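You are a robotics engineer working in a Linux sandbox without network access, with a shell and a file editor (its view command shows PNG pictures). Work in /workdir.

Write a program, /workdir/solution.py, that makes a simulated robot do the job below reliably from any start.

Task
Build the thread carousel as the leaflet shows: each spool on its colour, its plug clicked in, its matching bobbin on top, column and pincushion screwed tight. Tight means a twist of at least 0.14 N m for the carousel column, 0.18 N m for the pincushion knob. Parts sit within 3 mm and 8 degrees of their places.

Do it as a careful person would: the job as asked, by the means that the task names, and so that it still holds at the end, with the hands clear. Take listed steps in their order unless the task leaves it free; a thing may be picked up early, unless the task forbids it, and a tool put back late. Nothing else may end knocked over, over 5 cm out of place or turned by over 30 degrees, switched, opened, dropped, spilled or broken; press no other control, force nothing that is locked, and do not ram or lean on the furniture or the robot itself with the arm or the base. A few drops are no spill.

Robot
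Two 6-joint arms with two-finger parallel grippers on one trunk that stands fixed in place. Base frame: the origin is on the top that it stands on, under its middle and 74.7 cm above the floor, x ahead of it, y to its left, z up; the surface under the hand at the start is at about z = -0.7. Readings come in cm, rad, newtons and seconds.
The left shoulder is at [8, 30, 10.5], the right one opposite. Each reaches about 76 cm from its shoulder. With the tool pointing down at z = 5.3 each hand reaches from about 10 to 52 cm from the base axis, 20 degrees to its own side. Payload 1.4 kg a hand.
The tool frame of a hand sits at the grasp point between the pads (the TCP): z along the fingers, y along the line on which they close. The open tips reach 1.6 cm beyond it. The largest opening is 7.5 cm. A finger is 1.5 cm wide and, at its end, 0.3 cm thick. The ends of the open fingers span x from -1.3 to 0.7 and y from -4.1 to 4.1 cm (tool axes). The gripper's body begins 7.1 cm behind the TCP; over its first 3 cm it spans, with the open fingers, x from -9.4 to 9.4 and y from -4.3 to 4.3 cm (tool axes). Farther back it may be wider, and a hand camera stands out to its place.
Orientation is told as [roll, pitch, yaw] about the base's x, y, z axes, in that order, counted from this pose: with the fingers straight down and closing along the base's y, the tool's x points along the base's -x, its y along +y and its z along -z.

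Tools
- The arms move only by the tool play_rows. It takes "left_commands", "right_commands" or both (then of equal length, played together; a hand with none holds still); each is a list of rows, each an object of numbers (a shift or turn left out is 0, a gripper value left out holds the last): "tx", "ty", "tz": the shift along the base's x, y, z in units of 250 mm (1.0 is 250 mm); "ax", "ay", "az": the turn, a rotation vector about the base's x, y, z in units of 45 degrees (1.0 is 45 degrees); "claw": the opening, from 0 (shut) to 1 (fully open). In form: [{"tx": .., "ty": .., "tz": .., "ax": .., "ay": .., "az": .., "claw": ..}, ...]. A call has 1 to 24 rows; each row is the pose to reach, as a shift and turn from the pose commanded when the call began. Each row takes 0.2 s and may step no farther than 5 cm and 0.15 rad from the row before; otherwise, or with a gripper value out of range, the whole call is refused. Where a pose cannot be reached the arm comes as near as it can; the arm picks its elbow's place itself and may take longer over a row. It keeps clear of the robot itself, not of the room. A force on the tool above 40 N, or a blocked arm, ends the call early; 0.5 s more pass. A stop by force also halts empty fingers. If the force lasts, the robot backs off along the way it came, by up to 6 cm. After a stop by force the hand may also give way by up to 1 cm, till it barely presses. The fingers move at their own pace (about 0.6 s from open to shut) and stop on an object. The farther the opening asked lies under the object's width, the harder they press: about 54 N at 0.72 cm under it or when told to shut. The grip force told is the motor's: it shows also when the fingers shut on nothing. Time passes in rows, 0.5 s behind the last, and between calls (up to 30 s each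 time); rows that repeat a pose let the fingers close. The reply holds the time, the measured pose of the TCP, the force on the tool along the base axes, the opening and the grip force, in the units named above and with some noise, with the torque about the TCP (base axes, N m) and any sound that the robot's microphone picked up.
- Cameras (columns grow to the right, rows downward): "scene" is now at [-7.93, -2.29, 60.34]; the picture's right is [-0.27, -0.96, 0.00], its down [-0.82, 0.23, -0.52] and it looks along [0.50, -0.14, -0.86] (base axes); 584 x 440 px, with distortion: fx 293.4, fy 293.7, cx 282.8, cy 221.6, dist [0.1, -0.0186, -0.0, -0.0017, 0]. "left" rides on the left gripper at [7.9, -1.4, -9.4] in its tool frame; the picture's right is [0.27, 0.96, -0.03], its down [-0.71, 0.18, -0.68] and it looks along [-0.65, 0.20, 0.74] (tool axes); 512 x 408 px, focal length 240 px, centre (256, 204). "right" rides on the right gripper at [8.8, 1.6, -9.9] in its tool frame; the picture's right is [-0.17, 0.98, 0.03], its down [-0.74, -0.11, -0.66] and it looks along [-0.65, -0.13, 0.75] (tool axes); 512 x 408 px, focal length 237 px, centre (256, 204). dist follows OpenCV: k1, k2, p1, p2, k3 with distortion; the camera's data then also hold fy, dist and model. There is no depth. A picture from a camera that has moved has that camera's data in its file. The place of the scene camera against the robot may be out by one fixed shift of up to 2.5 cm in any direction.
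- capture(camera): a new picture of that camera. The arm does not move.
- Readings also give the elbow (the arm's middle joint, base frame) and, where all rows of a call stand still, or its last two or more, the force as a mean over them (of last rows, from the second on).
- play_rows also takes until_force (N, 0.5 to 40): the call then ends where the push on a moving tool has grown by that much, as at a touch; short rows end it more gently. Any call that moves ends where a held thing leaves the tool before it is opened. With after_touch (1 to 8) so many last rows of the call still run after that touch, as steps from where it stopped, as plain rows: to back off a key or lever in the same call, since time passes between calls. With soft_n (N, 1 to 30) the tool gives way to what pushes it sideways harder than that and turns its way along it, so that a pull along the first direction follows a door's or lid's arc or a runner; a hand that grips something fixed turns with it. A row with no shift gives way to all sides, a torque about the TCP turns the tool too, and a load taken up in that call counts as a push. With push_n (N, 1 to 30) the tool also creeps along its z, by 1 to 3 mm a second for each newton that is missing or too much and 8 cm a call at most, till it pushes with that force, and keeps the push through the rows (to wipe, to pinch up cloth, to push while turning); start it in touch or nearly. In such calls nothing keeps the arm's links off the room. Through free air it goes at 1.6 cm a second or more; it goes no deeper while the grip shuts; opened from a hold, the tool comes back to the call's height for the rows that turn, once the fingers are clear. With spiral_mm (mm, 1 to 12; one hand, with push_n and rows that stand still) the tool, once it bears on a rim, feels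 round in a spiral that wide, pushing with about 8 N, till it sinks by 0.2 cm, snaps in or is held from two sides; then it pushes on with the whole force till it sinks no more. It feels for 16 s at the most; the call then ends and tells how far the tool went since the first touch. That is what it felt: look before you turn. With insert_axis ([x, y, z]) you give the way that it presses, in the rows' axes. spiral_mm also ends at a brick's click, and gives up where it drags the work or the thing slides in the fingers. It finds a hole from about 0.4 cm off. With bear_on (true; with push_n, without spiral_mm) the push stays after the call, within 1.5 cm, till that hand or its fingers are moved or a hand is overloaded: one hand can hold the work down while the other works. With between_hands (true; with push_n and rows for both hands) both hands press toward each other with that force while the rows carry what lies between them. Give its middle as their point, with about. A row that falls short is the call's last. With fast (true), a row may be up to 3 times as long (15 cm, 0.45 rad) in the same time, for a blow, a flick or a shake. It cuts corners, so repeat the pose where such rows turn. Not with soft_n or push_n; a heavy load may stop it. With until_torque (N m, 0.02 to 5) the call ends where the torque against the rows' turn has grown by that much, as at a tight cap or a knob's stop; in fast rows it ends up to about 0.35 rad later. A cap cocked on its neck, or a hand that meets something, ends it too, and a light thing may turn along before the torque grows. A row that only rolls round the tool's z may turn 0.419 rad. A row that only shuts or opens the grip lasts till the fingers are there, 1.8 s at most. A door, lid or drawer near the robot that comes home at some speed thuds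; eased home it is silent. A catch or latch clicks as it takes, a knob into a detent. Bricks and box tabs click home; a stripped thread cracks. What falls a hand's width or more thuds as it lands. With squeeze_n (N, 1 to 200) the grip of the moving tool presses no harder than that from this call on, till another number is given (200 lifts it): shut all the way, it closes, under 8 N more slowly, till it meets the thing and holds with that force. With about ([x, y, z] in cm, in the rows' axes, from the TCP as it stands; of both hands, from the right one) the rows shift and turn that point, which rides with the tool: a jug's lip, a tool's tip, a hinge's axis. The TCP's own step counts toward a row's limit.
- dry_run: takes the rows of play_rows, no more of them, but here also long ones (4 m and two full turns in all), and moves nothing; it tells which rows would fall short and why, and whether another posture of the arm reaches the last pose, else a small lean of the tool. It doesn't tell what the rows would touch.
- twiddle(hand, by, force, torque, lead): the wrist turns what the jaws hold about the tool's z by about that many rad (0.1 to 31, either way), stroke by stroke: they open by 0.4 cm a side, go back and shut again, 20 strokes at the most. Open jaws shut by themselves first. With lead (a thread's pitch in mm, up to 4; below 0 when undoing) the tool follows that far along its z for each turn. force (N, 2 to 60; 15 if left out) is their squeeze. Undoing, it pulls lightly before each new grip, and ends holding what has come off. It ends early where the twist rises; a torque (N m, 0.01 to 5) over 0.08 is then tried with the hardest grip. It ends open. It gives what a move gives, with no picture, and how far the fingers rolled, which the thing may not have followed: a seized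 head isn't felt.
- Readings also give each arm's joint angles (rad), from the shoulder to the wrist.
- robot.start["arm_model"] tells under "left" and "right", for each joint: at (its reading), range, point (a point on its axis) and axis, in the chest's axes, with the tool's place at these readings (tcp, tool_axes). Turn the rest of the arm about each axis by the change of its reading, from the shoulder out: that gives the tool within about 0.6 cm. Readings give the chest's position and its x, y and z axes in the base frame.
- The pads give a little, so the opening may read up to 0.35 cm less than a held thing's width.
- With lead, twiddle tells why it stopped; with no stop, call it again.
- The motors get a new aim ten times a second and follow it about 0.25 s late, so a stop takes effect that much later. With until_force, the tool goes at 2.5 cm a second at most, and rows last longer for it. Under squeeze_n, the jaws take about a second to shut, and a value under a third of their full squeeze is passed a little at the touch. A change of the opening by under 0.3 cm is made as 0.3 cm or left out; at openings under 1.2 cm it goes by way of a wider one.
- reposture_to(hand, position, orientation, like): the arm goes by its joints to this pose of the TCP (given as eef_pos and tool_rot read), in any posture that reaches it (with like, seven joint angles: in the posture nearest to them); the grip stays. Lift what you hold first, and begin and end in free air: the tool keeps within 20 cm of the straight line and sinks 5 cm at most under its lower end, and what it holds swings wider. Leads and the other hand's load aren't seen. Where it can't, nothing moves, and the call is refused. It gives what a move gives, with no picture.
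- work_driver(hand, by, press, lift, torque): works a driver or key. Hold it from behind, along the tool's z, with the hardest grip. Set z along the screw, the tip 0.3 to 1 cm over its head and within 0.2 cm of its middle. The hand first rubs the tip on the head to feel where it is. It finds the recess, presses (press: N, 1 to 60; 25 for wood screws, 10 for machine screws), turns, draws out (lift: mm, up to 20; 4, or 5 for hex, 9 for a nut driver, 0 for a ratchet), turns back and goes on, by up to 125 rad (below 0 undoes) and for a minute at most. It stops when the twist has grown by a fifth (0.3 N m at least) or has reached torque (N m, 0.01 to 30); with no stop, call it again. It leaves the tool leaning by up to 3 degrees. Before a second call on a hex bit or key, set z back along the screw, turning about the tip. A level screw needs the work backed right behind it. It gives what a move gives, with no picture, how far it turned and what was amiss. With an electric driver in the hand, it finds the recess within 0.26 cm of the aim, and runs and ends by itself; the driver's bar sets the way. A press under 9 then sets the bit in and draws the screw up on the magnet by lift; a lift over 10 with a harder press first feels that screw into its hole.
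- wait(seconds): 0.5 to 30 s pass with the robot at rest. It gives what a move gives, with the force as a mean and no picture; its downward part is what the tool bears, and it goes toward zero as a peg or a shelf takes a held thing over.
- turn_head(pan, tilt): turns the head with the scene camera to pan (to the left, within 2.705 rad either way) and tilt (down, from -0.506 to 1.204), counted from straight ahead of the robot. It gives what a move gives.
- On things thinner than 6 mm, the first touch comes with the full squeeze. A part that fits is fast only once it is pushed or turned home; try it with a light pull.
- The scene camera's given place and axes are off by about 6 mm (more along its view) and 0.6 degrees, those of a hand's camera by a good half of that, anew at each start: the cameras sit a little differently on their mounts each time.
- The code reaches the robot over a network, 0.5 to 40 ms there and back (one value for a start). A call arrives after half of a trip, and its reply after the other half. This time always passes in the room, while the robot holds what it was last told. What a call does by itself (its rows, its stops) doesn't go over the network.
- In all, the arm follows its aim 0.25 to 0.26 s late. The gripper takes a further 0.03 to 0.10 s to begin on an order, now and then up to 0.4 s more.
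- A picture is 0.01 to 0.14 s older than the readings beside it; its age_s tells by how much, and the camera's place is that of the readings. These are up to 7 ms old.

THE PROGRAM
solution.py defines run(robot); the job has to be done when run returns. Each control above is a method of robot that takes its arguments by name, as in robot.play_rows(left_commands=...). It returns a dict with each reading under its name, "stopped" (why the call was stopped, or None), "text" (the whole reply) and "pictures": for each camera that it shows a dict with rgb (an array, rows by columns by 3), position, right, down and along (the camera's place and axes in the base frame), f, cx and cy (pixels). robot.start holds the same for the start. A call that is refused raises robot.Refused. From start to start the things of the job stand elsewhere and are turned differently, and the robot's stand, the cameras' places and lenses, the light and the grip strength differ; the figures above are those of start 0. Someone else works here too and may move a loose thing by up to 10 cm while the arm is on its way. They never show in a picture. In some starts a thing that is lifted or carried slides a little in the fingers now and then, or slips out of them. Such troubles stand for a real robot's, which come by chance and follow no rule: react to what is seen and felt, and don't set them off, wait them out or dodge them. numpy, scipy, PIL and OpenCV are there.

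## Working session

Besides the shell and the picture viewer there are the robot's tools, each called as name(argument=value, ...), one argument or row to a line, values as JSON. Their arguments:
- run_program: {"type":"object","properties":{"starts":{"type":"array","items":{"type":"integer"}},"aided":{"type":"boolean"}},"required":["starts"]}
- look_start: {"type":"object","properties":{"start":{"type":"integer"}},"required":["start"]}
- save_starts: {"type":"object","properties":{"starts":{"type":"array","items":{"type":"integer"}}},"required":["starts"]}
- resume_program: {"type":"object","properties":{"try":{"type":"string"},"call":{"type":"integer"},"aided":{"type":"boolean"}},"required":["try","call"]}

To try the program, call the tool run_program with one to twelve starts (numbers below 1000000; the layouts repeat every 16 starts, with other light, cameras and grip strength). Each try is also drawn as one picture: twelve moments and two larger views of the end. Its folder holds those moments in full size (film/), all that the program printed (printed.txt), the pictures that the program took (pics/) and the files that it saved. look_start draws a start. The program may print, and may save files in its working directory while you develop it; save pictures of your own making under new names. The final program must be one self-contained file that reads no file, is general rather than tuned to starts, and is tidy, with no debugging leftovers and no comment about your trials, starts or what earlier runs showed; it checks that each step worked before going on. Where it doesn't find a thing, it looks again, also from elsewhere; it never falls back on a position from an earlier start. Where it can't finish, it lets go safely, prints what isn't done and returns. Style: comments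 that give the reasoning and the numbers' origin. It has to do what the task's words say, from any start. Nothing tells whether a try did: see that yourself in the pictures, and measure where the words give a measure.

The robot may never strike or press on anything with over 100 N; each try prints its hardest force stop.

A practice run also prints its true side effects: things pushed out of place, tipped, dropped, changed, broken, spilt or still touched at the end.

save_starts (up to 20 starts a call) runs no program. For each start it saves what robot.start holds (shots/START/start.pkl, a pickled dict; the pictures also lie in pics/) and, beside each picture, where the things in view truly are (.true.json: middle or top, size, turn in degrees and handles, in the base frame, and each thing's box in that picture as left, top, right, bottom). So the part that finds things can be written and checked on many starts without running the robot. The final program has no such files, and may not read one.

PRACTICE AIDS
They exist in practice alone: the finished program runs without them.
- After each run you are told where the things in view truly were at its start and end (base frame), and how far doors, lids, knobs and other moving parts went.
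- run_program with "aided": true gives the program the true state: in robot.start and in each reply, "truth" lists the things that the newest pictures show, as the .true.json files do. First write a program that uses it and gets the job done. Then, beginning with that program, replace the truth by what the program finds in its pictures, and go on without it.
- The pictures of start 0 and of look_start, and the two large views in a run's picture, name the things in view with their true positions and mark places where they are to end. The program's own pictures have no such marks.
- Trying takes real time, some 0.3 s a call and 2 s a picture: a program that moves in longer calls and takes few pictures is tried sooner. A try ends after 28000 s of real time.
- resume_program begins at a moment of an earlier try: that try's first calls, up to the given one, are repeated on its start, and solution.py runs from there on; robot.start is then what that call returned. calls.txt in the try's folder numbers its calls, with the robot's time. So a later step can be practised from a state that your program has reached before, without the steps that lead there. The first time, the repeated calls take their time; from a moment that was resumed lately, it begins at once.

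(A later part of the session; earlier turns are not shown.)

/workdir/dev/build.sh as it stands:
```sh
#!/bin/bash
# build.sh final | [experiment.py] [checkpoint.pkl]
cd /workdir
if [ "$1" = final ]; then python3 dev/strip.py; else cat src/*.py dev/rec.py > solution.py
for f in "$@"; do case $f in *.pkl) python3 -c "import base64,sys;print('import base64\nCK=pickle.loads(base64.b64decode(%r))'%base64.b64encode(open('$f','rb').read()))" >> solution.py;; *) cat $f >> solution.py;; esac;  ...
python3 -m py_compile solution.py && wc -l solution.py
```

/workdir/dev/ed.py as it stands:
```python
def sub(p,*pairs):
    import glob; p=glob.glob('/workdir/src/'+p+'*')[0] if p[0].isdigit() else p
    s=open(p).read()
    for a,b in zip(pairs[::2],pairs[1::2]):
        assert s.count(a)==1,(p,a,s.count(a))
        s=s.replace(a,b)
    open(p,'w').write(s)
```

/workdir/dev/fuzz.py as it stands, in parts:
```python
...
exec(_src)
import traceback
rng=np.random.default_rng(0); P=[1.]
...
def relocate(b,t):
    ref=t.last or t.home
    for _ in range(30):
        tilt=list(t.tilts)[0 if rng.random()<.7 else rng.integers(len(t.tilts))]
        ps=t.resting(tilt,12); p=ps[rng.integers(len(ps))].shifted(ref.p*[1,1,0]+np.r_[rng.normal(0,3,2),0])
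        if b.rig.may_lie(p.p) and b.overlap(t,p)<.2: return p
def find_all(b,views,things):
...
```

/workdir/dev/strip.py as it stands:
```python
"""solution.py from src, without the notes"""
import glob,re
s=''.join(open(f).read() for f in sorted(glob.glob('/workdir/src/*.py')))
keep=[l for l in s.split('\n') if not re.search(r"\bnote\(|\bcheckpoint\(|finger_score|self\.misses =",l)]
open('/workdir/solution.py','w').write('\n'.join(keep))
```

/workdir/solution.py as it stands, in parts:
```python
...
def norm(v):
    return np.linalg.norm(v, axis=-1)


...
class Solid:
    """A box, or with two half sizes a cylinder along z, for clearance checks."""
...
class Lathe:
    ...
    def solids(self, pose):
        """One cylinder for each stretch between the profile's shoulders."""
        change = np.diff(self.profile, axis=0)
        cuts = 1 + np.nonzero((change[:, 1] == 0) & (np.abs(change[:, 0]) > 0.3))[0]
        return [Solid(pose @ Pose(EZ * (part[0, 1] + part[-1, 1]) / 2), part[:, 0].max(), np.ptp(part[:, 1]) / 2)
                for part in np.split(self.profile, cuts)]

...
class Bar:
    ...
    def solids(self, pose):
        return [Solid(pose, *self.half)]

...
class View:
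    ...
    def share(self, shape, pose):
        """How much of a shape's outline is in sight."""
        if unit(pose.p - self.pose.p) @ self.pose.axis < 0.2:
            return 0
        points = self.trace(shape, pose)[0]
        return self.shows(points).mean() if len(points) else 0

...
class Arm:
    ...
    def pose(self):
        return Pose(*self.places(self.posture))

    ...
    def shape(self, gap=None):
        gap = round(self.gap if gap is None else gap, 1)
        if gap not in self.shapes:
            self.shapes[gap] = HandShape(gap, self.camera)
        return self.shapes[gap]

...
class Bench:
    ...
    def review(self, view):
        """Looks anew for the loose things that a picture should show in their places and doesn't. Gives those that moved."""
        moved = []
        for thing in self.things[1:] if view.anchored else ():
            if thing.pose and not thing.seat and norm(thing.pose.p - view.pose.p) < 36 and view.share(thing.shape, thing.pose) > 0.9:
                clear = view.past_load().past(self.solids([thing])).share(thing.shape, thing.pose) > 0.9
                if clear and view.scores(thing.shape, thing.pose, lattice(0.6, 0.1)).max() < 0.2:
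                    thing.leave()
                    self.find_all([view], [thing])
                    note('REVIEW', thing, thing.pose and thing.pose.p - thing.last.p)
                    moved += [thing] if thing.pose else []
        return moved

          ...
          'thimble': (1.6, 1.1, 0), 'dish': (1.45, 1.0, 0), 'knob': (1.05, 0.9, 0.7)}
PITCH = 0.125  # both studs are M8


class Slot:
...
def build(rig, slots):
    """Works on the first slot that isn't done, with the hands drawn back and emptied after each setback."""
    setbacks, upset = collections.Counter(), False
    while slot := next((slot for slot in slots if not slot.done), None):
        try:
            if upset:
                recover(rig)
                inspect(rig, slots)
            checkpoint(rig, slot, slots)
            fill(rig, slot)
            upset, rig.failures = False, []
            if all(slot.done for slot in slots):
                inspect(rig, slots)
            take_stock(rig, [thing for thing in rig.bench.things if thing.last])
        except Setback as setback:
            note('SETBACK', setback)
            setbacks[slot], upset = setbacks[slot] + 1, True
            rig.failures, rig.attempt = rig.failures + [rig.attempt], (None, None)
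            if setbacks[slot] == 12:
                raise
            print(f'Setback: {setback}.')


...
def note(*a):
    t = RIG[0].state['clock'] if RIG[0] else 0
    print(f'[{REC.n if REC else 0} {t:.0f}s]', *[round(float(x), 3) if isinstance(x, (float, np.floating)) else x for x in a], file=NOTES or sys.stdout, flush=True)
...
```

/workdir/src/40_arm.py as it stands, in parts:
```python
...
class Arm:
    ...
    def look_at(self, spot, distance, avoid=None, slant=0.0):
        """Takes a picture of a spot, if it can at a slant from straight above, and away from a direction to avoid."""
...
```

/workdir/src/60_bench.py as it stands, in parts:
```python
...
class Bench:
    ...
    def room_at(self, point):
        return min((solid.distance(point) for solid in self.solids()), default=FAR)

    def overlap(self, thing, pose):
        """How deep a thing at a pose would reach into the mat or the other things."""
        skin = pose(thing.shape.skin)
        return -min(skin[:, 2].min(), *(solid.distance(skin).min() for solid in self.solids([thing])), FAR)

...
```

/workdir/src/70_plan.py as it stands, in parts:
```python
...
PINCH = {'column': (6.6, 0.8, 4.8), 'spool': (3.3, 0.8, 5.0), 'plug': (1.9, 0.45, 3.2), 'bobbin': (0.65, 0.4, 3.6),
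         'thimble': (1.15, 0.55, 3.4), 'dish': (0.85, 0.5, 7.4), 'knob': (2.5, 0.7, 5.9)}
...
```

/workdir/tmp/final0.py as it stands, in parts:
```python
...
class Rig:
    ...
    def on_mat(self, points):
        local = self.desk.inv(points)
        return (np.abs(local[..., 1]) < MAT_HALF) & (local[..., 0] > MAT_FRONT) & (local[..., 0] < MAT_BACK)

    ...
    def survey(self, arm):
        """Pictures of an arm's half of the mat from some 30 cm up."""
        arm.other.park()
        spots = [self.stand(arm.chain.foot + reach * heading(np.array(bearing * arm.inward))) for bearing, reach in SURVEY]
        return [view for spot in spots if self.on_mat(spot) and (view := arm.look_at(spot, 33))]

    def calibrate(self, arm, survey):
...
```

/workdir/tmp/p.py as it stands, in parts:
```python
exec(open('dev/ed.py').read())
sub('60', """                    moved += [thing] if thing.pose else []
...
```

```bash
cd /workdir && python3 - <<'EOF'
exec(open('dev/ed.py').read())
sub('50', '''        return [view for spot in spots if self.on_mat(spot) and (view := arm.look_at(spot, 33))]
''','''        views = []
        for spot in filter(self.on_mat, spots):
            with contextlib.suppress(CutShort):  # what the other pictures don't show is sought later
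                views.append(arm.look_at(spot, 33))
        return [view for view in views if view]
''')
s=open('dev/fuzz.py').read()
s=s.replace("b.overlap(t,p)<.2: return p","(b.overlap(t,p)<.2 if t.kind in PINCH else b.room_at(p.p)>(8 if t.kind=='base' else 4)): return p")
s=s.replace("import traceback","import traceback,faulthandler; faulthandler.dump_traceback_later(540)")
open('dev/fuzz.py','w').write(s)
EOF
(for k in 0 1; do OMP_NUM_THREADS=1 timeout 560 python3 dev/fuzz.py $(seq $k 2 40) > tmp/fz$k.txt 2>&1 & done; wait); cat tmp/fz[01].txt | cut -c1-260
```

```text
0 10 1499s cpu211 Setback: follow. The carousel is built.
Timeout (0:09:00)!
Thread 0x00007fd0e34b0780 (most recent call first):
  File "/workdir/src/00_head.py", line 42 in heading
  File "/workdir/src/30_kin.py", line 56 in hinge
  File "/workdir/src/40_arm.py", line 114 in clearance
  File "/workdir/src/70_plan.py", line 85 in hand_costs
  File "/workdir/src/70_plan.py", line 113 in grasps
  File "/workdir/src/70_plan.py", line 156 in at
  File "/workdir/src/70_plan.py", line 172 in next_carry
  File "/workdir/src/90_build.py", line 280 in fill
  File "/workdir/src/90_build.py", line 319 in build
  File "/workdir/src/90_build.py", line 341 in run
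  File "/workdir/dev/fuzz.py", line 76 in <module>
2 15 1759s cpu341 Setback: carousel. The carousel is built.
1 17 807s cpu71 Stopped: the green plug sits 9 mm too high. Not done: green plug, red bobbin, yellow bobbin, green bobbin, blue bobbin, thimble, dish, knob.
3 17 1746s cpu209 Setback: the block has been moved. The carousel is built.
5 13 288s cpu17 Stopped: neither hand can carry the column. Not done: column, red spool, yellow spool, green spool, blue spool, red plug, yellow plug, green plug, blue plug, red bobbin, yellow bobbin, green bobbin, blue bobbin, thimble, dish, knob.
7 9 1173s cpu62 Setback: carousel. The carousel is built.
9 9 1305s cpu96 Setback: carousel. The carousel is built.
Timeout (0:09:00)!
Thread 0x00007f19d3d0e780 (most recent call first):
  File "/workdir/src/10_shapes.py", line 17 in distance
  File "/workdir/src/40_arm.py", line 125 in clearance
  File "/workdir/src/70_plan.py", line 85 in hand_costs
  File "/workdir/src/70_plan.py", line 113 in grasps
  File "/workdir/src/70_plan.py", line 156 in at
  File "/workdir/src/70_plan.py", line 172 in next_carry
  File "/workdir/src/90_build.py", line 280 in fill
  File "/workdir/src/90_build.py", line 319 in build
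  File "/workdir/src/90_build.py", line 341 in run
  File "/workdir/dev/fuzz.py", line 76 in <module>
```

```bash
cd /workdir && python3 - <<'EOF'
s=open('dev/fuzz.py').read()
s=s.replace("faulthandler.dump_traceback_later(540)","pass\n_so=stopovers\nstopovers=lambda *a:(lambda L:L[::max(len(L)//12,1)|1])(_so(*a))")
open('dev/fuzz.py','w').write(s)
EOF
for k in 0 1; do OMP_NUM_THREADS=1 nohup timeout 1500 python3 dev/fuzz.py $(seq $((k+10)) 2 90) > tmp/fz$k.txt 2>&1 & done; cat src/00_head.py src/10_shapes.py src/30_kin.py
```

```text
"""Builds the thread carousel: column, spools, plugs, bobbins, thimble, dish, pincushion knob."""
import collections
import contextlib
import copy
import itertools

import cv2
import numpy as np
from scipy.optimize import least_squares
from scipy.spatial import ConvexHull
from scipy.spatial.transform import Rotation

EX, EY, EZ = np.eye(3)
DOWN = np.diag([-1.0, 1.0, -1.0])  # the tool's axes with the fingers straight down
DEG = np.pi / 180


# ---------------------------------------------------------------- geometry

def turn(vector):
    return cv2.Rodrigues(np.asarray(vector, float))[0]


def turn_of(matrix):
    return Rotation.from_matrix(matrix).as_rotvec()


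def norm(v):
    return np.linalg.norm(v, axis=-1)


def unit(v):
    v = np.asarray(v, float)
    return v / np.maximum(norm(v), 1e-12)[..., None]


def wrap(angle):
    return (angle + np.pi) % (2 * np.pi) - np.pi


def heading(angle):
    return np.stack([np.cos(angle), np.sin(angle), 0 * angle], -1)


def swing(a, b):
    """The smallest rotation that takes direction a to direction b."""
    axis = np.cross(a, b)
    angle = np.arctan2(norm(axis), a @ b)
    return turn(unit(axis if norm(axis) > 1e-9 else np.cross(a, [0.6, 0.64, 0.48])) * angle)


class Pose:
    """A place p and axes R (as columns); a @ b chains poses, a(points) maps points."""

    def __init__(self, p=(0, 0, 0), R=np.eye(3)):
        self.p, self.R = np.array(p, float), np.array(R, float)

    def __matmul__(self, other):
        return Pose(self(other.p), self.R @ other.R)

    def __call__(self, points):
        return np.asarray(points) @ self.R.T + self.p

    @property
    def inv(self):
        return Pose(-self.p @ self.R, self.R.T)

    @property
    def axis(self):
        return self.R[:, 2]

    def shifted(self, shift):
        return Pose(self.p + shift, self.R)

    def turned(self, vector, about):
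        R = turn(vector)
        return Pose(about + R @ (self.p - about), R @ self.R)

    def toward(self, other, share):
        return Pose(self.p + share * (other.p - self.p), turn(share * turn_of(other.R @ self.R.T)) @ self.R)

    def angle_to(self, other):
        return np.arccos(np.clip((np.sum(self.R * other.R) - 1) / 2, -1, 1))


def lattice(reach, step, a=EX, b=EY):
    """Shifts in the plane of a and b, within reach of zero."""
    ticks = np.arange(-int(reach / step), int(reach / step) + 1) * step
    u, v = (m.reshape(-1, 1) for m in np.meshgrid(ticks, ticks))
    shifts = u * a + v * b
    return shifts[norm(shifts) <= reach + 1e-9]


def chain(corners, step):
    """Points along a line of corners, and the line's direction at each."""
    points, tangents = [], []
    corners = np.asarray(corners, float)
    for a, b in zip(corners, corners[1:]):
        n = max(1, round(norm(b - a) / step))
        points.append(a + np.outer((np.arange(n) + 0.5) / n, b - a))
        tangents.append(np.tile(unit(b - a), (n, 1)))
    return np.vstack(points), np.vstack(tangents)


def ring(centre, radius, step):
    angles = np.linspace(0, 2 * np.pi, max(8, round(2 * np.pi * radius / step)), endpoint=False)
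    return centre + radius * heading(angles), heading(angles + np.pi / 2)


def joined(outlines):
    points, tangents = zip(*outlines)
    return np.vstack(points), np.vstack(tangents)


class Solid:
    """A box, or with two half sizes a cylinder along z, for clearance checks."""

    def __init__(self, pose, *half):
        self.pose, self.half = pose, np.array(half, float)

    @classmethod
    def rod(cls, a, b, radius):
        return cls(Pose((a + b) / 2, swing(EZ, unit(b - a))), radius, norm(b - a) / 2 + 0.8 * radius)

    def distance(self, points):
        local = (points - self.pose.p) @ self.pose.R
        if len(self.half) == 2:
            local = np.stack([np.hypot(local[..., 0], local[..., 1]), local[..., 2]], -1)
        over = np.abs(local) - self.half
        return norm(np.maximum(over, 0)) + np.minimum(over.max(-1), 0)

    def corners(self):
        if len(self.half) == 2:
            return self.pose(np.vstack([ring(end * self.half[1] * EZ, self.half[0], 0.4)[0] for end in (1, -1)]))
        return self.pose(np.array(list(itertools.product((1, -1), repeat=3))) * self.half)


# ---------------------------------------------------------------- the things' shapes
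# All sizes are in cm, measured in hand-camera pictures against the mat's grid.

class Wire:
    """A shape whose outline is a fixed set of lines."""

    def __init__(self, outlines, least_seen=0.5):
        self.lines = joined(outlines)
        self.least_seen = least_seen  # scores are taken over at least this share of the outline

    def outline(self, eye, grain):
        return self.lines


class Lathe:
    """A turned part: (radius, height) corners from its foot up, and the circles that show as edges.

    Its frame has z along the axis, upward as it is fitted, and its origin half way up.
    """
    least_seen = 0.6

    def __init__(self, profile, circles, hollow=None):
        self.height = profile[-1][1]
        self.profile = np.array(profile, float) - [0, self.height / 2]
        self.circles = np.array(circles, float) - [0, self.height / 2]
        self.hollow = hollow  # a circle that is seen through the open top
        self.radius = self.profile[:, 0].max()
        self.levels = self.profile[:, 1] + 1e-6 * np.arange(len(profile))
        self.skin = np.vstack([ring(z * EZ, r, 0.5)[0] for r, z in self.profile])

    def at(self, height):
        """The point of the axis at a height over the foot."""
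        return (height - self.height / 2) * EZ

    def radius_at(self, z):
        return np.interp(z, self.levels, self.profile[:, 0], left=0, right=0)

    def solids(self, pose):
        """One cylinder for each stretch between the profile's shoulders."""
        change = np.diff(self.profile, axis=0)
        cuts = 1 + np.nonzero((change[:, 1] == 0) & (np.abs(change[:, 0]) > 0.3))[0]
        return [Solid(pose @ Pose(EZ * (part[0, 1] + part[-1, 1]) / 2), part[:, 0].max(), np.ptp(part[:, 1]) / 2)
                for part in np.split(self.profile, cuts)]

    def outline(self, eye, grain):
        step = max(2 * grain, (self.height + 2 * self.radius) / 70)
        lines = [ring(z * EZ, r, step) for r, z in self.circles]
        bearing, away = np.arctan2(eye[1], eye[0]), max(norm(eye[:2]), 1e-6)
        for side in (1, -1):  # the contour runs up each cone where its face is edge-on to the eye, and round to the next
            before = np.nan
            for (r0, z0), (r1, z1) in zip(self.profile, self.profile[1:]):
                cosine = (r0 + (r1 - r0) * (eye[2] - z0) / (z1 - z0)) / away if z1 > z0 and r0 > 0 else np.nan
                angle = np.arccos(np.clip(cosine, -1, 1))
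                if abs(cosine) < 1:
                    out = heading(bearing + side * angle)
                    lines.append(chain([r0 * out + z0 * EZ, r1 * out + z1 * EZ], step))
                if (angle - before) * r0 > 2 * step:
                    arc = bearing + side * np.arange(before, angle, step / r0)[1:]
                    lines.append((r0 * heading(arc) + z0 * EZ, heading(arc + np.pi / 2)))
                before = angle
        points, tangents = joined(lines)
        way = points[:, None] + unit(eye - points)[:, None] * np.geomspace(0.06, self.height + self.radius, 22)[:, None]
        seen = (norm(way[..., :2]) > self.radius_at(way[..., 2]) - 0.02).all(1)
        lines = [(points[seen], tangents[seen])]
        if self.hollow and eye[2] > 0.6 * away:
            lines.append(ring(self.at(self.hollow[1]), self.hollow[0], step / 2))
        return joined(lines)


class Bar:
    """A rectangular block with its length along z."""
    least_seen = 0.5

    def __init__(self, *size):
        self.half = np.array(size) / 2
        self.height, self.radius = size[2], max(size[:2]) / 2

    def radius_at(self, z):
        return self.half[:2].min() + 0 * z

    def solids(self, pose):
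        return [Solid(pose, *self.half)]

    def outline(self, eye, grain):
        lines = []
        for along, a, b in ((0, 1, 2), (1, 2, 0), (2, 0, 1)):
            for sa, sb in itertools.product((1, -1), repeat=2):
                if sa * eye[a] > self.half[a] or sb * eye[b] > self.half[b]:
                    middle = sa * np.eye(3)[a] + sb * np.eye(3)[b]
                    lines.append(chain([(middle + end * np.eye(3)[along]) * self.half for end in (1, -1)], 0.4))
        return joined(lines)


SPOOL = Lathe([(1.65, 0), (1.65, 0.33), (1.53, 0.33), (1.53, 4.17), (1.65, 4.17), (1.65, 4.5)],
              [(1.65, 0), (1.53, 0.33), (1.65, 4.17), (1.65, 4.5), (1.43, 4.5), (0.62, 4.5), (0.43, 4.5)])
BOBBIN = Lathe([(0, 0), (0, 0.09), (0.95, 0.09), (0.95, 1.08), (0, 1.08), (0, 1.17)],  # its flanges are clear
               [(0.95, 0.09), (0.95, 1.08), (0.4, 1.08)])
PLUG = Lathe([(0.2, 0), (0.34, 0.28), (0.34, 1.44), (0.88, 1.44), (0.88, 2.27), (0.8, 2.4), (0.24, 2.4), (0.24, 3.48),
              (0.14, 3.7)], [(0.2, 0), (0.88, 1.44), (0.88, 2.27), (0.14, 3.7)])
THIMBLE = Lathe([(0.99, 0), (0.72, 2.0)], [(0.99, 0), (0.72, 2.0)])
DISH = Lathe([(2.89, 0), (2.89, 1.4)], [(0.45, 0), (2.89, 0), (2.89, 1.4), (2.62, 1.4)], hollow=(0.45, 0.4))
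DISH_WALL = Wire([ring(0.7 * EZ, 2.62, 0.3)])
COLUMN = Lathe([(1.6, 0), (1.6, 0.47), (0.91, 2.4), (1.25, 4.2), (1.25, 7.58), (1.49, 8.36), (1.49, 8.8), (0.36, 8.8),
                (0.36, 10.25)], [(1.6, 0), (1.49, 8.8), (0.36, 10.25)])
KNOB = Lathe([(1.19, 0), (1.19, 1.71), (2.09, 1.71), (2.09, 2.81), (2.13, 3.1), (2.06, 3.61), (1.85, 4.09), (1.5, 4.48),
              (1.05, 4.77), (0.3, 4.95)], [(1.19, 0), (2.09, 1.71), (2.09, 2.81)])
BLOCK = Bar(2.0, 4.5, 18.0)

# The base, with its origin on the mat: five posts on painted discs, the thimble's peg on its x axis.
BASE_RADIUS, DECK, PIN_TOP, PEG_TOP, STUD_TOP = 8.4, 2.0, 4.4, 3.6, 3.15
POSTS = 5.6 * heading(np.arange(5) * 72 * DEG) + DECK * EZ


class Deck(Wire):
    height, radius = PIN_TOP, BASE_RADIUS

    def solids(self, pose):
        posts = [(POSTS[0], 0.57, PEG_TOP), (DECK * EZ, 0.4, STUD_TOP)] + [(post, 0.34, PIN_TOP) for post in POSTS[1:]]
        return [Solid(pose @ Pose(DECK / 2 * EZ), BASE_RADIUS, DECK / 2)] + [
            Solid(pose @ Pose(post + (top - DECK) / 2 * EZ), radius, (top - DECK) / 2) for post, radius, top in posts]


BASE = Deck([ring(POSTS[0], 1.39, 0.2), ring(1.7 * EZ, BASE_RADIUS, 0.6)] + [ring(p, 2.18, 0.2) for p in POSTS[1:]], 0.25)


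class Assembly:
    """Upright round shapes, each with its pose, that hide parts of one another."""
    least_seen = 0.15

    def __init__(self, parts, drawn=None):
        self.parts, self.drawn = parts, drawn or parts

    def outline(self, eye, grain):
        lines = []
        for shape, pose in self.drawn:
            points, tangents = shape.outline(pose.inv(eye), grain)
            points, seen = pose(points), np.ones(len(points), bool)
            way = eye - points + 1e-9
            for solid in (s for other, place in self.parts if place is not pose for s in other.solids(place)):
                # Of the stretch of the sight line at the cylinder's height, the point nearest its axis.
                start = solid.pose.p - points
                ends = np.sort(np.clip([(start[:, 2] + k * (solid.half[1] - 0.1)) / way[:, 2] for k in (1, -1)], 0.01, 1), 0)
                share = np.clip((start * way)[:, :2].sum(1) / norm(way[:, :2]) ** 2, *ends)
                seen &= (ends[0] == ends[1]) | (norm((share[:, None] * way - start)[:, :2]) > solid.half[0])
            lines.append((points[seen], tangents[seen] @ pose.R.T))
        return joined(lines)

# ---------------------------------------------------------------- the robot's geometry

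class Chain:
    """An arm's kinematics in the base frame, for many postures at once.

    A posture is (bearing, shoulder, elbow, wrist, side tilt, roll): the joint readings, but counted from the
    geometric zero and in one sense for both arms. Shoulder, elbow and wrist add up to the hand's pitch.
    """

    def __init__(self, model, chest):
        real = [0, 1, 3, 4, 5, 6]  # the model's third joint is a dummy
        points, axes = np.array(model['point'])[real] + chest, np.array(model['axis'])[real]
        tool = Pose(np.array(model['tcp']) + chest, Rotation.from_matrix(np.array(model['tool_axes']).T).as_matrix())
        hub = points[5] + tool.axis * ((points[4] - points[5]) @ tool.axis)  # where the last two axes meet
        self.foot = points[0] * [1, 1, 0]
        self.hand = (tool.p - hub) @ tool.R
        out = unit((hub - self.foot) * [1, 1, 0])
        flat = [complex((p - self.foot) @ out, p[2]) for p in (*points[1:4], hub)]
        self.shoulder, self.lengths = flat[0], np.abs(np.diff(flat))
        across = np.cross(EZ, out)
        sense = np.sign((axes * [EZ, across, across, across, out, tool.axis]).sum(1))
        ends = (np.array(model['range'])[real] - np.array(model['at'])[real, None]) * sense[:, None]
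        self.low, self.high = self.posture(tool.p, tool.R) + np.sort(ends).T
        self.low[2] = 0.3  # an elbow straighter than this hardly steers the reach
        self.low[4], self.high[4] = -1.3, 1.3  # beyond this, wrist and roll are nearly the same axis

    def posture(self, p, R, bent=0.0):
        """The posture for a pose. With the elbow kept bent by so much, the hand falls short of one that is too far."""
        upper, fore, wrist = self.lengths
        hub, z = p - R @ self.hand - self.foot, R[..., 2]
        bearing = np.arctan2(hub[..., 1], hub[..., 0])
        out = heading(bearing)
        pitch = np.arctan2(-(z * out).sum(-1), -z[..., 2])
        side = np.arcsin(np.clip((z * heading(bearing + np.pi / 2)).sum(-1), -1, 1))
        hinge = out * np.cos(pitch)[..., None] - EZ * np.sin(pitch)[..., None]
        roll = np.arctan2((R[..., 1] * hinge).sum(-1), -(R[..., 0] * hinge).sum(-1))
        span = norm(hub[..., :2]) + 1j * hub[..., 2] + 1j * wrist * np.exp(-1j * pitch) - self.shoulder
        elbow = np.arccos(np.clip((np.abs(span) ** 2 - upper ** 2 - fore ** 2) / (2 * upper * fore), -1, np.cos(bent)))
        shoulder = -np.angle(span) - np.angle(upper + fore * np.exp(1j * elbow))
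        return np.stack([bearing, shoulder, elbow, pitch - shoulder - elbow, side, roll], -1)

    def margin(self, posture):
        """How far the nearest joint is from its end (rad); below zero the posture can't be taken."""
        return np.minimum(posture - self.low, self.high - posture).min(-1)

    def joints(self, posture):
        """The places of shoulder, elbow, wrist and hub."""
        links = self.lengths * np.exp(-1j * np.cumsum(posture[..., 1:4], -1)) * [1, 1, -1j]
        flat = self.shoulder + np.cumsum(np.concatenate([0 * links[..., :1], links], -1), -1)
        return self.foot + flat.real[..., None] * heading(posture[..., :1]) + flat.imag[..., None] * EZ

    def hinge(self, posture):
        """The axis of the side tilt."""
        pitch = posture[..., 1:4].sum(-1)[..., None]
        return heading(posture[..., 0]) * np.cos(pitch) - EZ * np.sin(pitch)

    def tool(self, posture):
        angles = np.stack([posture[..., 0], posture[..., 1:4].sum(-1), posture[..., 4]], -1)
        R = Rotation.from_euler('ZYX', angles).as_matrix() @ DOWN @ Rotation.from_rotvec(posture[..., 5:] * EZ).as_matrix()
        return self.joints(posture)[..., 3, :] + R @ self.hand, R

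    def jacobian(self, posture, point):
        """For each joint, the shift of a point on the hand and the hand's turn, per rad."""
        across = heading(posture[0] + np.pi / 2)
        axes = np.array([EZ, across, across, across, self.hinge(posture), self.tool(posture)[1][:, 2]])
        pivots = np.vstack([self.foot, self.joints(posture)[[0, 1, 2, 3, 3]]])
        return np.c_[np.cross(axes, point - pivots), axes]


WIDEST, TIP = 7.5, 1.6  # the largest opening; how far the tips reach beyond the TCP
# A finger in tool axes, y counted outward from its pad: the outline that its own camera sees, and three cross-sections.
FINGER_OUTLINE = np.array([(-4.67, 0.19, -3), (-0.75, 0, 1.57), (0.5, 0, 1.6), (0.57, 0.26, 1.62), (0.57, 0.91, -1.85),
                           (0.68, 2.5, -4.1)])
FINGER = np.array([[(-0.75, 0, TIP), (0.52, 0, TIP), (0.57, 0.28, TIP), (-0.75, 0.28, TIP)],
                   [(-3.7, 0.14, -1.85), (0.52, 0, -1.85), (0.57, 0.91, -1.85), (-3.7, 0.9, -1.85)],
                   [(-8.6, 0.35, -7.1), (1.0, 0, -7.1), (1.0, 4.3, -6.5), (-8.6, 3.4, -7.1)]])
RAIL = np.array(list(itertools.product((-9.4, 1.4), (-5.0, 5.0), (-7.0, -10.1))))  # the gripper's body


def pair(points, gap):
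    """Points of one finger, on both fingers at an opening."""
    return [(points + EY * gap / 2) * [1, side, 1] for side in (1, -1)]


class HandShape:
    """The gripper at one opening: convex pieces, and balls (x, y, z, radius) over its surface and its camera."""

    def __init__(self, gap, camera):
        fingers = pair(FINGER, gap)
        pieces = [finger[k:k + 2].reshape(-1, 3) for finger in fingers for k in (0, 1)] + [RAIL]
        self.faces = [np.unique(ConvexHull(piece).equations.round(5), axis=0) for piece in pieces]
        lines = [(RAIL[[0, 2, 6, 4, 0]], 1.4), (RAIL[[1, 3, 7, 5, 1]], 2.5)]
        lines += [([(-8, y, -7), (0, y, -7)], 1.6) for y in (-3.3, -1.6, 0, 1.6, 3.3)]
        for finger in fingers:
            lines += [(finger[:, k], 1.1) for k in range(4)]
            lines += [(share * finger[:, 2] + (1 - share) * finger[:, 3], 1.6) for share in (0.33, 0.67)]
        points = np.vstack([RAIL] + [f.reshape(-1, 3) for f in fingers] + [chain(*line)[0] for line in lines])
        lens = camera.p - 1.2 * camera.axis
        balls = [(*lens, 2.4), (-8.3, 0, -11, 2.5)] + [(-4.4, 0, z, 3.3) for z in (-11, -14, -17)]
        balls += [(-8.3, side * (gap / 2 + 1.5), -6.2, 1.4) for side in (1, -1)]  # the fingers' heels, which touch down first
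        balls += [(*p, 1.1) for p in chain([lens, (-2, 0, -12.5)], 1.5)[0]]
        self.balls = np.vstack([np.c_[points, np.zeros(len(points))], balls])
        self.camera, self.depths = camera, None

    def distance(self, points):
        pieces = [(points @ faces[:, :3].T + faces[:, 3]).max(-1) for faces in self.faces]
        return np.min(pieces + [norm(points - ball[:3]) - ball[3] for ball in self.balls if ball[3] > 0], 0)

    def sight(self, view):
        """For each pixel of the hand's own camera, the depth at which it meets the gripper."""
        if self.depths is None:
            height, width = view.sight.shape
            rays = (view.rays(np.mgrid[0.5:width:2, 0.5:height:2].T) @ self.camera.R.T).astype(np.float32)
            depths = np.full(rays.shape[:2], FAR, np.float32)
            for faces in self.faces:
                rate = rays @ faces[:, :3].T.astype(np.float32) + 1e-9
                meets = -(faces[:, :3] @ self.camera.p + faces[:, 3]).astype(np.float32) / rate
                enters, leaves = np.where(rate < 0, meets, 0).max(2), np.where(rate > 0, meets, FAR).min(2)
                depths = np.minimum(depths, np.where(enters < leaves, enters + 0.15, FAR))
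            self.depths = cv2.erode(depths, np.ones((3, 3), np.uint8))
        return cv2.resize(self.depths, view.sight.shape[::-1], interpolation=cv2.INTER_NEAREST)
```

```bash
cd /workdir && cat src/20_view.py
```

```text
# ---------------------------------------------------------------- pictures

FAR = 999.0


def sample(image, uv, mode=cv2.INTER_LINEAR):
    """An image's values at pixel places of any shape; zero outside it."""
    if not uv.size:
        return np.zeros(uv.shape[:-1] + image.shape[2:])
    flat = uv.reshape(-1, uv.shape[-2] if uv.ndim > 1 else 1, 2).astype(np.float32)
    return cv2.remap(image, flat, None, mode).reshape(uv.shape[:-1] + image.shape[2:])


class View:
    """One picture with the camera's pose, and the fitting of known outlines to its edges."""

    def __init__(self, picture):
        self.picture, self.rgb = picture, np.asarray(picture['rgb'])
        self.f = picture['f']
        self.centre = np.array([picture['cx'], picture['cy']]) - 0.5  # counted from the first pixel's middle
        self.pose = Pose(picture['position'], Rotation.from_matrix(
            np.array([picture['right'], picture['down'], picture['along']]).T).as_matrix())
        if 'dist' in picture:
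            lens = np.array([[self.f, 0, self.centre[0]], [0, picture['fy'], self.centre[1]], [0, 0, 1]])
            plain = lens.copy()
            plain[1, 1] = self.f
            self.rgb = cv2.undistort(self.rgb, lens, np.asarray(picture['dist'], float), None, plain)
        self.image = cv2.GaussianBlur(self.rgb.astype(np.float32), (0, 0), 0.7)
        self.sight = self.frame()  # how far each pixel sees before something is in the way
        self.arm, self.posture, self.anchored = None, None, False  # anchored: its pose comes from the mat's lines
        self.open_mat, self.colour = None, None
        # Edges as doubled-angle vectors: an outline scores where edges run along it, and clutter cancels.
        # Their length saturates at about 2 % contrast a pixel, so that a part in shadow counts in full.
        gy, gx = np.gradient(self.image, axis=(0, 1))
        field = np.dstack([(gx * gx - gy * gy).mean(2), 2 * (gx * gy).mean(2)])
        faint = 0.8 + 0.016 * cv2.blur(self.image.mean(2), (5, 5))
        self.edges = field / (norm(field) + faint ** 2)[..., None]
        self.blurred = {0: self.edges}

    def frame(self):
        return np.pad(np.full(np.subtract(self.rgb.shape[:2], 6), FAR, np.float32), 3)

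    def project(self, points):
        local = (np.asarray(points) - self.pose.p) @ self.pose.R
        return self.centre + self.f * local[..., :2] / np.maximum(local[..., 2:], 0.05)

    def rays(self, uv):
        """Directions through pixels, in the camera's own axes."""
        return np.concatenate([(uv - self.centre) / self.f, np.ones(uv.shape[:-1] + (1,))], -1)

    def on_plane(self, uv, height):
        d = self.rays(uv) @ self.pose.R.T
        return self.pose.p + d * (height - self.pose.p[2]) / np.minimum(d[..., 2:], -1e-3)

    def grain(self, point):
        """The size of a pixel at a point, in cm."""
        return max((point - self.pose.p) @ self.pose.axis, 1.0) / self.f

    def shows(self, points):
        depth = (points - self.pose.p) @ self.pose.axis
        return (depth > 1) & (depth < sample(self.sight, self.project(points), cv2.INTER_NEAREST))

    def patch(self, points, grow=2):
        """The pixels that the hull of some points covers."""
        mask = np.zeros(self.sight.shape, np.uint8)
        depth = (points - self.pose.p) @ self.pose.axis - 1
        front = depth > 0
        if front.any():
            share = (depth[front, None] / (depth[front, None] - depth[~front]))[..., None]
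            cuts = points[front, None] * (1 - share) + points[~front] * share  # where the hull passes the lens
            uv = self.project(np.vstack([points[front], cuts.reshape(-1, 3)]))
            hull = cv2.convexHull(np.round(uv).astype(np.int32))
            cv2.fillConvexPoly(mask, hull, 1)
            cv2.polylines(mask, [hull], True, 1, 2 * grow + 1)
        return mask > 0

    def screen(self, points):
        """Notes that a body with these corners hides what is behind its middle."""
        mask = self.patch(points, 1)
        self.sight[mask] = np.minimum(self.sight[mask], (points.mean(0) - self.pose.p) @ self.pose.axis + 0.5)

    def past(self, solids):
        """The same picture, less what some solids hide."""
        view = copy.copy(self)
        view.sight = self.sight.copy()
        for solid in solids:
            view.screen(solid.corners())
        return view

    def past_load(self):
        arm = self.arm
        return self.past(arm.held.shape.solids(self.pose @ arm.camera.inv @ arm.grip) if arm.held else ())

    def trace(self, shape, pose):
        """A shape's outline: its points in space and in the picture, and the picture's normals to it."""
        points, tangents = shape.outline(pose.inv(self.pose.p), self.grain(pose.p))
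        points, tangents = pose(points), tangents @ pose.R.T
        uv = self.project(points)
        along = unit(self.project(points + 0.01 * tangents) - uv)
        return points, uv, along[:, ::-1] * [1, -1]

    def share(self, shape, pose):
        """How much of a shape's outline is in sight."""
        if unit(pose.p - self.pose.p) @ self.pose.axis < 0.2:
            return 0
        points = self.trace(shape, pose)[0]
        return self.shows(points).mean() if len(points) else 0

    def scores(self, shape, pose, shifts=np.zeros((1, 3)), blur=0):
        """How well the outline lies on edges at each shift of the pose: near 0 by chance, 1 at best."""
        points, _, n = self.trace(shape, pose)
        if len(points) < 8:
            return np.zeros(len(shifts))
        if len(shifts) > 1:
            every = len(points) // 120 + 1
            points, n = points[::every], n[::every]
        if blur not in self.blurred:
            self.blurred[blur] = cv2.GaussianBlur(self.edges, (0, 0), blur)
        points = points + shifts[:, None]
        found, seen = sample(self.blurred[blur], self.project(points)), self.shows(points)
        agree = found[..., 0] * (n[:, 0] ** 2 - n[:, 1] ** 2) + found[..., 1] * 2 * n[:, 0] * n[:, 1]
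        return (agree * seen).sum(1) / np.maximum(seen.sum(1), shape.least_seen * len(points))

    def search(self, shape, poses, shifts, blur=0):
        """Each pose at its best shift with its score, the best first."""
        results = []
        for pose in poses:
            scores = self.scores(shape, pose, shifts, blur)
            results.append((scores.max(), pose.shifted(shifts[scores.argmax()])))
        return sorted(results, key=lambda result: -result[0])

    def colours(self, grey):
        """Each pixel's colour against the grey ones, as a complex number: its angle is the hue, its size the saturation."""
        colour = np.log(self.image + 6) @ np.exp(2j * np.pi / 3 * np.arange(3)).astype(np.complex64)
        return colour - complex(np.median(colour.real[grey]), np.median(colour.imag[grey]))

    def nearest_edges(self, uv, normals, reach):
        """How far along each normal the most likely edge lies (pixels), and how much it counts."""
        t = np.arange(-reach - 1, reach + 1.1, 0.5)
        profile = sample(self.image, uv[:, None] + t[:, None] * normals[:, None])
        slope = np.sqrt(((profile[:, 2:] - profile[:, :-2]) ** 2).mean(2))
        before, here, after, t = slope[:, :-2], slope[:, 1:-1], slope[:, 2:], t[2:-2]
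        faint = 1.2 + 0.025 * profile.mean((1, 2))[:, None]
        worth = (here >= before) * (here > after) * here ** 2 / (here ** 2 + faint ** 2)
        pick = np.arange(len(uv)), (worth * here ** 0.3 * np.exp(-0.5 * (t / (0.7 * reach)) ** 2)).argmax(1)
        bend = np.minimum(before[pick] - 2 * here[pick] + after[pick], -1e-6)
        offset = t[pick[1]] + np.clip(0.25 * (before[pick] - after[pick]) / bend, -0.25, 0.25)
        return offset, worth[pick]


def fit(views, shape, pose, spread, prior=None, axes=np.eye(3), reaches=(3, 2, 1.5, 1.5)):
    """Moves a pose until the shape's outline lies on the edges of the views.

    spread says how far the pose may be from the prior: three shifts (cm) and three turns (rad), in the given axes.
    """
    prior = prior or pose
    stiff = np.diag(1 / np.square(np.maximum(spread, 1e-4)))
    for reach in reaches:
        H = stiff.copy()
        g = stiff @ np.r_[(prior.p - pose.p) @ axes, turn_of(prior.R @ pose.R.T) @ axes]
        for view in views:
            points, uv, normals = view.trace(shape, pose)
            if len(points) < 8:
                continue
            offset, worth = view.nearest_edges(uv, normals, reach)
            # Cauchy weights; neighbouring points share their errors, so each counts as good to a pixel only.
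            weight = view.shows(points) * worth / (1 + (offset / (0.35 * reach)) ** 2)
            local = (points - view.pose.p) @ view.pose.R
            depth = np.maximum(local[:, 2:], 0.05)
            pull = np.c_[normals, -(normals * local[:, :2] / depth).sum(1)] * view.f / depth @ view.pose.R.T
            J = np.c_[pull @ axes, np.cross(points - pose.p, pull) @ axes]
            H += J.T @ (J * weight[:, None])
            g += J.T @ (weight * offset)
        step = np.linalg.solve(H, g)
        pose = Pose(pose.p + axes @ step[:3], turn(axes @ step[3:]) @ pose.R)
    return pose


# The mat is ruled in 5 cm squares. Its lines give a hand camera's true pose to about 0.2 mm and 0.1 degrees,
# which the arm's readings cannot. So the world frame is the mat's: axes along the lines, z = 0 on its face.
CELL = 5.0


def strokes_of(rgb):
    """The faint straight dark lines of a picture, as pairs of pixel places."""
    grey = np.log(rgb.astype(np.float32).mean(2) + 5)
    fine = cv2.GaussianBlur(grey, (0, 0), 1.3)
    box = np.ones((9, 9), np.uint8)
    calm = (cv2.dilate(fine, box) - cv2.erode(fine, box) < 0.22) & (fine > np.percentile(fine, 70) - 0.75)
    gy, gx = np.gradient(fine - cv2.GaussianBlur(grey, (0, 0), 4))
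    (gxy, gxx), gyy = np.gradient(gx), np.gradient(gy, axis=0)
    across = 0.5 * np.arctan2(2 * gxy, gxx - gyy)
    bend = (gxx + gyy) / 2 + np.hypot((gxx - gyy) / 2, gxy)
    nx, ny = np.cos(across), np.sin(across)
    off = -(gx * nx + gy * ny) / np.maximum(bend, 1e-9)
    valley = calm & (np.abs(off) < 0.75) & (bend > max(3 * np.median(np.abs(gxx[calm])), 4e-4))
    pieces = []
    for angle in np.arange(8) * np.pi / 8:  # one direction at a time, so that crossing lines stay apart
        mask = valley & (np.abs(ny * np.cos(angle) - nx * np.sin(angle)) < 0.42)
        _, labels, stats, _ = cv2.connectedComponentsWithStats(mask.astype(np.uint8))
        ys, xs = np.nonzero(mask)
        label = labels[ys, xs]
        pieces += [(ys[label == k], xs[label == k]) for k in 1 + np.nonzero(stats[1:, cv2.CC_STAT_AREA] >= 14)[0]]
    used, strokes = np.zeros(grey.shape, bool), []
    for y, x in sorted(pieces, key=lambda piece: -len(piece[0])):
        if used[y, x].mean() > 0.2:
            continue
        uv = np.c_[x + off[y, x] * nx[y, x], y + off[y, x] * ny[y, x]]
        variance, directions = np.linalg.eigh(np.cov(uv.T))
        if variance[0] < 0.35 and variance[1] > 12:
            used[y, x] = True
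            strokes.append(uv.mean(0) + np.outer([-1, 1], directions[:, 1]) * np.sqrt(variance[1]))
    return np.array(strokes).reshape(-1, 2, 2)


def pose_on_grid(view, strokes, shift, tilt):
    """The camera's pose from strokes of the mat's lines; None if they don't tell.

    view.pose is taken to be right to about the given shift (cm) and tilt (rad); of all squares the nearest is taken.
    """
    if len(strokes) < 8:
        return None
    rays, length = view.rays(strokes), norm(strokes[:, 0] - strokes[:, 1])
    # First the turn alone: the plane through the camera and a line holds the mat's x or y direction.
    planes, R = unit(np.cross(rays[:, 0], rays[:, 1])), view.pose.R
    for slack in np.geomspace(2.5 * tilt, 0.005, 8):
        normal = planes @ R.T
        along = (np.abs(normal[:, 1]) < np.abs(normal[:, 0])).astype(int)
        miss, J = normal[np.arange(len(along)), along], np.cross(normal, np.eye(3)[along])
        sigma = np.hypot(slack, 0.3 / length)
        weight = length / 10 / (sigma + miss ** 2 / sigma) ** 2
        R = turn(np.linalg.solve(J.T @ (J * weight[:, None]) + np.eye(3) / tilt ** 2,
                                 turn_of(view.pose.R @ R.T) / tilt ** 2 - J.T @ (miss * weight))) @ R
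    middle = rays.mean(1) @ R.T
    keep = (np.abs(miss) < 2.5 * sigma) & (middle[:, 2] < -0.2)
    rays, length, middle, across = rays[keep], length[keep], middle[keep], 1 - along[keep]
    if min(np.sum(across == 0), np.sum(across == 1)) < 2:
        return None
    # Then the height at which the lines are 5 cm apart, and their phase.
    slant = -middle[np.arange(len(across)), across] / middle[:, 2]
    heights = view.pose.p[2] + np.arange(-2.5 * shift, 2.5 * shift, 0.03)
    waves = np.exp(2j * np.pi / CELL * np.outer(heights, slant)) * length
    phases = np.array([waves[:, across == k].sum(1) for k in (0, 1)])
    best = np.abs(phases).sum(0).argmax()
    near = view.pose.p[:2]
    p = np.r_[near + wrap(-np.angle(phases[:, best]) - 2 * np.pi * near / CELL) * CELL / 2 / np.pi, heights[best]]
    line = np.round((p[across] + slant * p[2]) / CELL) * CELL

    def misses(x):  # in units of a quarter pixel, which is what a stroke of 20 pixels is good for
        eye = p + x[:3]
        plane = (np.eye(3)[across] * eye[2] + np.outer(line - eye[across], EZ)) @ turn(x[3:]) @ R
        scale = 4 * view.f / norm(plane[:, :2]) * np.sqrt(length / 20)
        return np.einsum('ijk,ik->ij', rays, plane) * scale[:, None]

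    def costs(x):
        miss = misses(x).ravel()
        return np.r_[1.2 * np.sign(miss) * np.sqrt(np.log1p((miss / 1.2) ** 2)),
                     (p + x[:3] - view.pose.p) / shift, turn_of(turn(x[3:]) @ R @ view.pose.R.T) / tilt]

    x = least_squares(costs, np.zeros(6), max_nfev=15).x
    good = np.abs(misses(x)).max(1) < 2.8
    if good.sum() < max(7, 0.45 * len(good)) or norm(costs(x)[-6:]) > 5:
        return None
    return Pose(p + x[:3], turn(x[3:]) @ R)


def ruling_of(view):
    """The direction of the mat's lines in view.pose's frame, as a complex number at four times the angle."""
    strokes = strokes_of(view.rgb)
    ends = view.on_plane(strokes, 0)
    near = norm(ends[:, 0] - view.pose.p) < 2.2 * view.pose.p[2]
    along = unit(ends[near, 1] - ends[near, 0]) @ [1, 1j, 0]
    return np.sum(along ** 4 * norm(strokes[near, 1] - strokes[near, 0]))
```

```bash
cd /workdir && sleep 560; cat tmp/fz[01].txt | cut -c1-200
```

```text
10 6 1105s cpu46 Setback: follow. The carousel is built.
12 4 956s cpu26 Setback: the thimble has been moved. The carousel is built.
14 18 2099s cpu45 Stopped: the red spool sits 5 mm too high. Not done: red spool, red plug, yellow plug, green plug, blue plug, red bobbin, yellow bobbin, green bobbin, blue bobbin, thimble, dish, kno
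16 20 1406s cpu40 Setback: carousel. The carousel is built.
18 39 3039s cpu79 Setback: follow. The carousel is built.
20 19 2045s cpu71 Setback: the right arm stopped: force. The carousel is built.
22 18 1893s cpu47 Setback: carousel. The carousel is built.
24 10 1407s cpu36 Setback: the left arm stopped: force. The carousel is built.
26 15 2190s cpu62 Setback: the knob is not to be found. The carousel is built.
28 5 1064s cpu30 Setback: the plug slipped out of the fingers. The carousel is built.
30 26 2131s cpu63 Setback: carousel. The carousel is built.
11 12 1501s cpu44 Setback: the dish has been moved. The carousel is built.
13 2 15s cpu0 Stopped: the right arm stopped: force. Not done: column, red spool, yellow spool, green spool, blue spool, red plug, yellow plug, green plug, blue plug, red bobbin, yellow bobbin, green 
15 11 1321s cpu47 Setback: follow. The carousel is built.
17 42 4026s cpu116 Stopped: neither hand can press the blue plug. Not done: blue plug, green bobbin, blue bobbin, thimble.
19 12 1450s cpu41 Setback: no picture shows the place of the knob. The carousel is built.
21 33 2067s cpu76 Stopped: neither hand can carry the dish. Not done: dish, knob.
23 19 2870s cpu91 Setback: the column is not on its post. The carousel is built.
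25 2 7s cpu0 Stopped: the left arm stopped: force. Not done: column, red spool, yellow spool, green spool, blue spool, red plug, yellow plug, green plug, blue plug, red bobbin, yellow bobbin, green bo
27 6 1077s cpu34 Setback: follow. The carousel is built.
29 19 2567s cpu94 Setback: the green bobbin is not on its post. The carousel is built.
```

```bash
cd /workdir && python3 - <<'EOF'
exec(open('dev/ed.py').read())
sub('90', '''PITCH = 0.125  # both studs are M8
''','''PITCH = 0.125  # both studs are M8
TROUBLES = (Setback, ValueError, cv2.error)  # the last two are how a fit fails on a picture that shows nothing of use
''', '''        except Setback as setback:
            note('SETBACK', setback)''','''        except TROUBLES as setback:
            note('SETBACK', setback)''','''    except Setback as setback:
        print(f'Stopped: {setback}.')
        with contextlib.suppress(Setback):''','''    except TROUBLES as setback:
        print(f'Stopped: {setback}.')
        with contextlib.suppress(TROUBLES):''')
EOF
dev/build.sh final; grep -n "note(\|checkpoint\|err(\|truth\|open(" solution.py; awk 'length>130' solution.py | wc -l; python3 - <<'EOF'
import ast,re,collections
s=open('/workdir/solution.py').read(); t=ast.parse(s)
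names=collections.Counter(re.findall(r'\w+',s))
for n in ast.walk(t):
    if isinstance(n,(ast.FunctionDef,ast.ClassDef)) and names[n.name]<2: print('unused',n.name)
    if isinstance(n,ast.FunctionDef):
        st={x.id for x in ast.walk(n) if isinstance(x,ast.Name) and isinstance(x.ctx,ast.Store)}|{a.arg for a in n.args.args}
        ld={x.id for x in ast.walk(n) if isinstance(x,ast.Name) and isinstance(x.ctx,ast.Load)}
        if st-ld-{'_','self'}: print(n.name,st-ld-{'_','self'})
for n in t.body:
    if isinstance(n,ast.Assign):
        for x in ast.walk(n):
            if isinstance(x,ast.Name) and isinstance(x.ctx,ast.Store) and names[x.id]<2: print('unused',x.id)
at=collections.Counter(x.attr for x in ast.walk(t) if isinstance(x,ast.Attribute) and isinstance(x.ctx,ast.Load))
print({x.attr for x in ast.walk(t) if isinstance(x,ast.Attribute) and isinstance(x.ctx,ast.Store) and not at[x.attr]})
L=s.split('\n')
for i,l in enumerate(L):
    if l.startswith('# -----') and not (L[i-1]==L[i-2]=='' and L[i-3]!=''): print('blank',i+1,l[-30:])
EOF
cat tmp/fz[01].txt | grep -c .; grep CRASH tmp/fz[01].txt
```

```text
2313 solution.py
2
unused __matmul__
unused __call__
outline {'grain', 'eye'}
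outline {'grain'}
set()
blank 285 --------------------- pictures
blank 559 --------- the robot's geometry
21
```

```bash
cd /workdir && awk 'length>130 {print NR": "$0}' solution.py; sed -i '1i\\' src/20_view.py src/30_kin.py; dev/build.sh final; grep -n -B3 "^# ------" solution.py | cut -c1-60 | sed -n 8,22p; grep -n -i "trial\|start [0-9]\|earlier\|tried\b\|runs\b" solution.py | cut -c1-170
```

```text
1157:             solids += [Solid(s.pose, s.half[0] + 10, s.half[1]) for t in [base] + self.bench.fitted for s in t.shape.solids(t.last)]
1552:             if thing.pose and not thing.seat and norm(thing.pose.p - view.pose.p) < 36 and view.share(thing.shape, thing.pose) > 0.9:
2315 solution.py
137-
138:# ------------------------------------------------------
--
283-        return joined(lines)
284-
285-
286:# ------------------------------------------------------
--
558-    return np.sum(along ** 4 * norm(strokes[near, 1] - s
559-
560-
561:# ------------------------------------------------------
--
681-        return cv2.resize(self.depths, view.sight.shape[
682-
186:        for side in (1, -1):  # the contour runs up each cone where its face is edge-on to the eye, and round to the next
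1486:        tried, found = [], []
1489:            if not missing() or len(tried) > 10 + 4 * len(views):
1491:            if self.room_at(place) > 0.8 and not any(norm(place - other) < 1.8 and by is view for other, by in tried):
1492:                tried.append((place, view))
1647:    With low, as for all flat things, the axis runs through the fingertips' lower corner.
```

```bash
cd /workdir && python3 - <<'EOF'
exec(open('dev/ed.py').read())
sub('50', '''            solids += [Solid(s.pose, s.half[0] + 10, s.half[1]) for t in [base] + self.bench.fitted for s in t.shape.solids(t.last)]
''','''            solids += [Solid(solid.pose, solid.half[0] + 10, solid.half[1])
                       for thing in [base] + self.bench.fitted for solid in thing.shape.solids(thing.last)]
''')
sub('60','''        moved = []
        for thing in self.things[1:] if view.anchored else ():
            if thing.pose and not thing.seat and norm(thing.pose.p - view.pose.p) < 36 and view.share(thing.shape, thing.pose) > 0.9:
''','''        moved, loose = [], [thing for thing in self.things[1:] if thing.pose and not thing.seat]
        for thing in loose if view.anchored else ():
            if norm(thing.pose.p - view.pose.p) < 36 and view.share(thing.shape, thing.pose) > 0.9:
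''')
EOF
dev/build.sh final; cp solution.py tmp/final1.py; python3 dev/dry.py 4
```

```text
2316 solution.py
L4 rygb 811s cpu29 co2.5r60 Sr-10/210 sp1.1r-20 sp2.4l-20 sp2.4r20 sp1.1l-20 pl3.0r60 pl2.2r60 pl3.4r-100> pl2.2l60 pl3.2r-110> pl2.0l60 bo1.3l-20 bo1.4r-20 bo1.3r-10 bo1.4l-20 th1.4r20 di1.1r-20 kn1.2l-20 Sr-20/145
```

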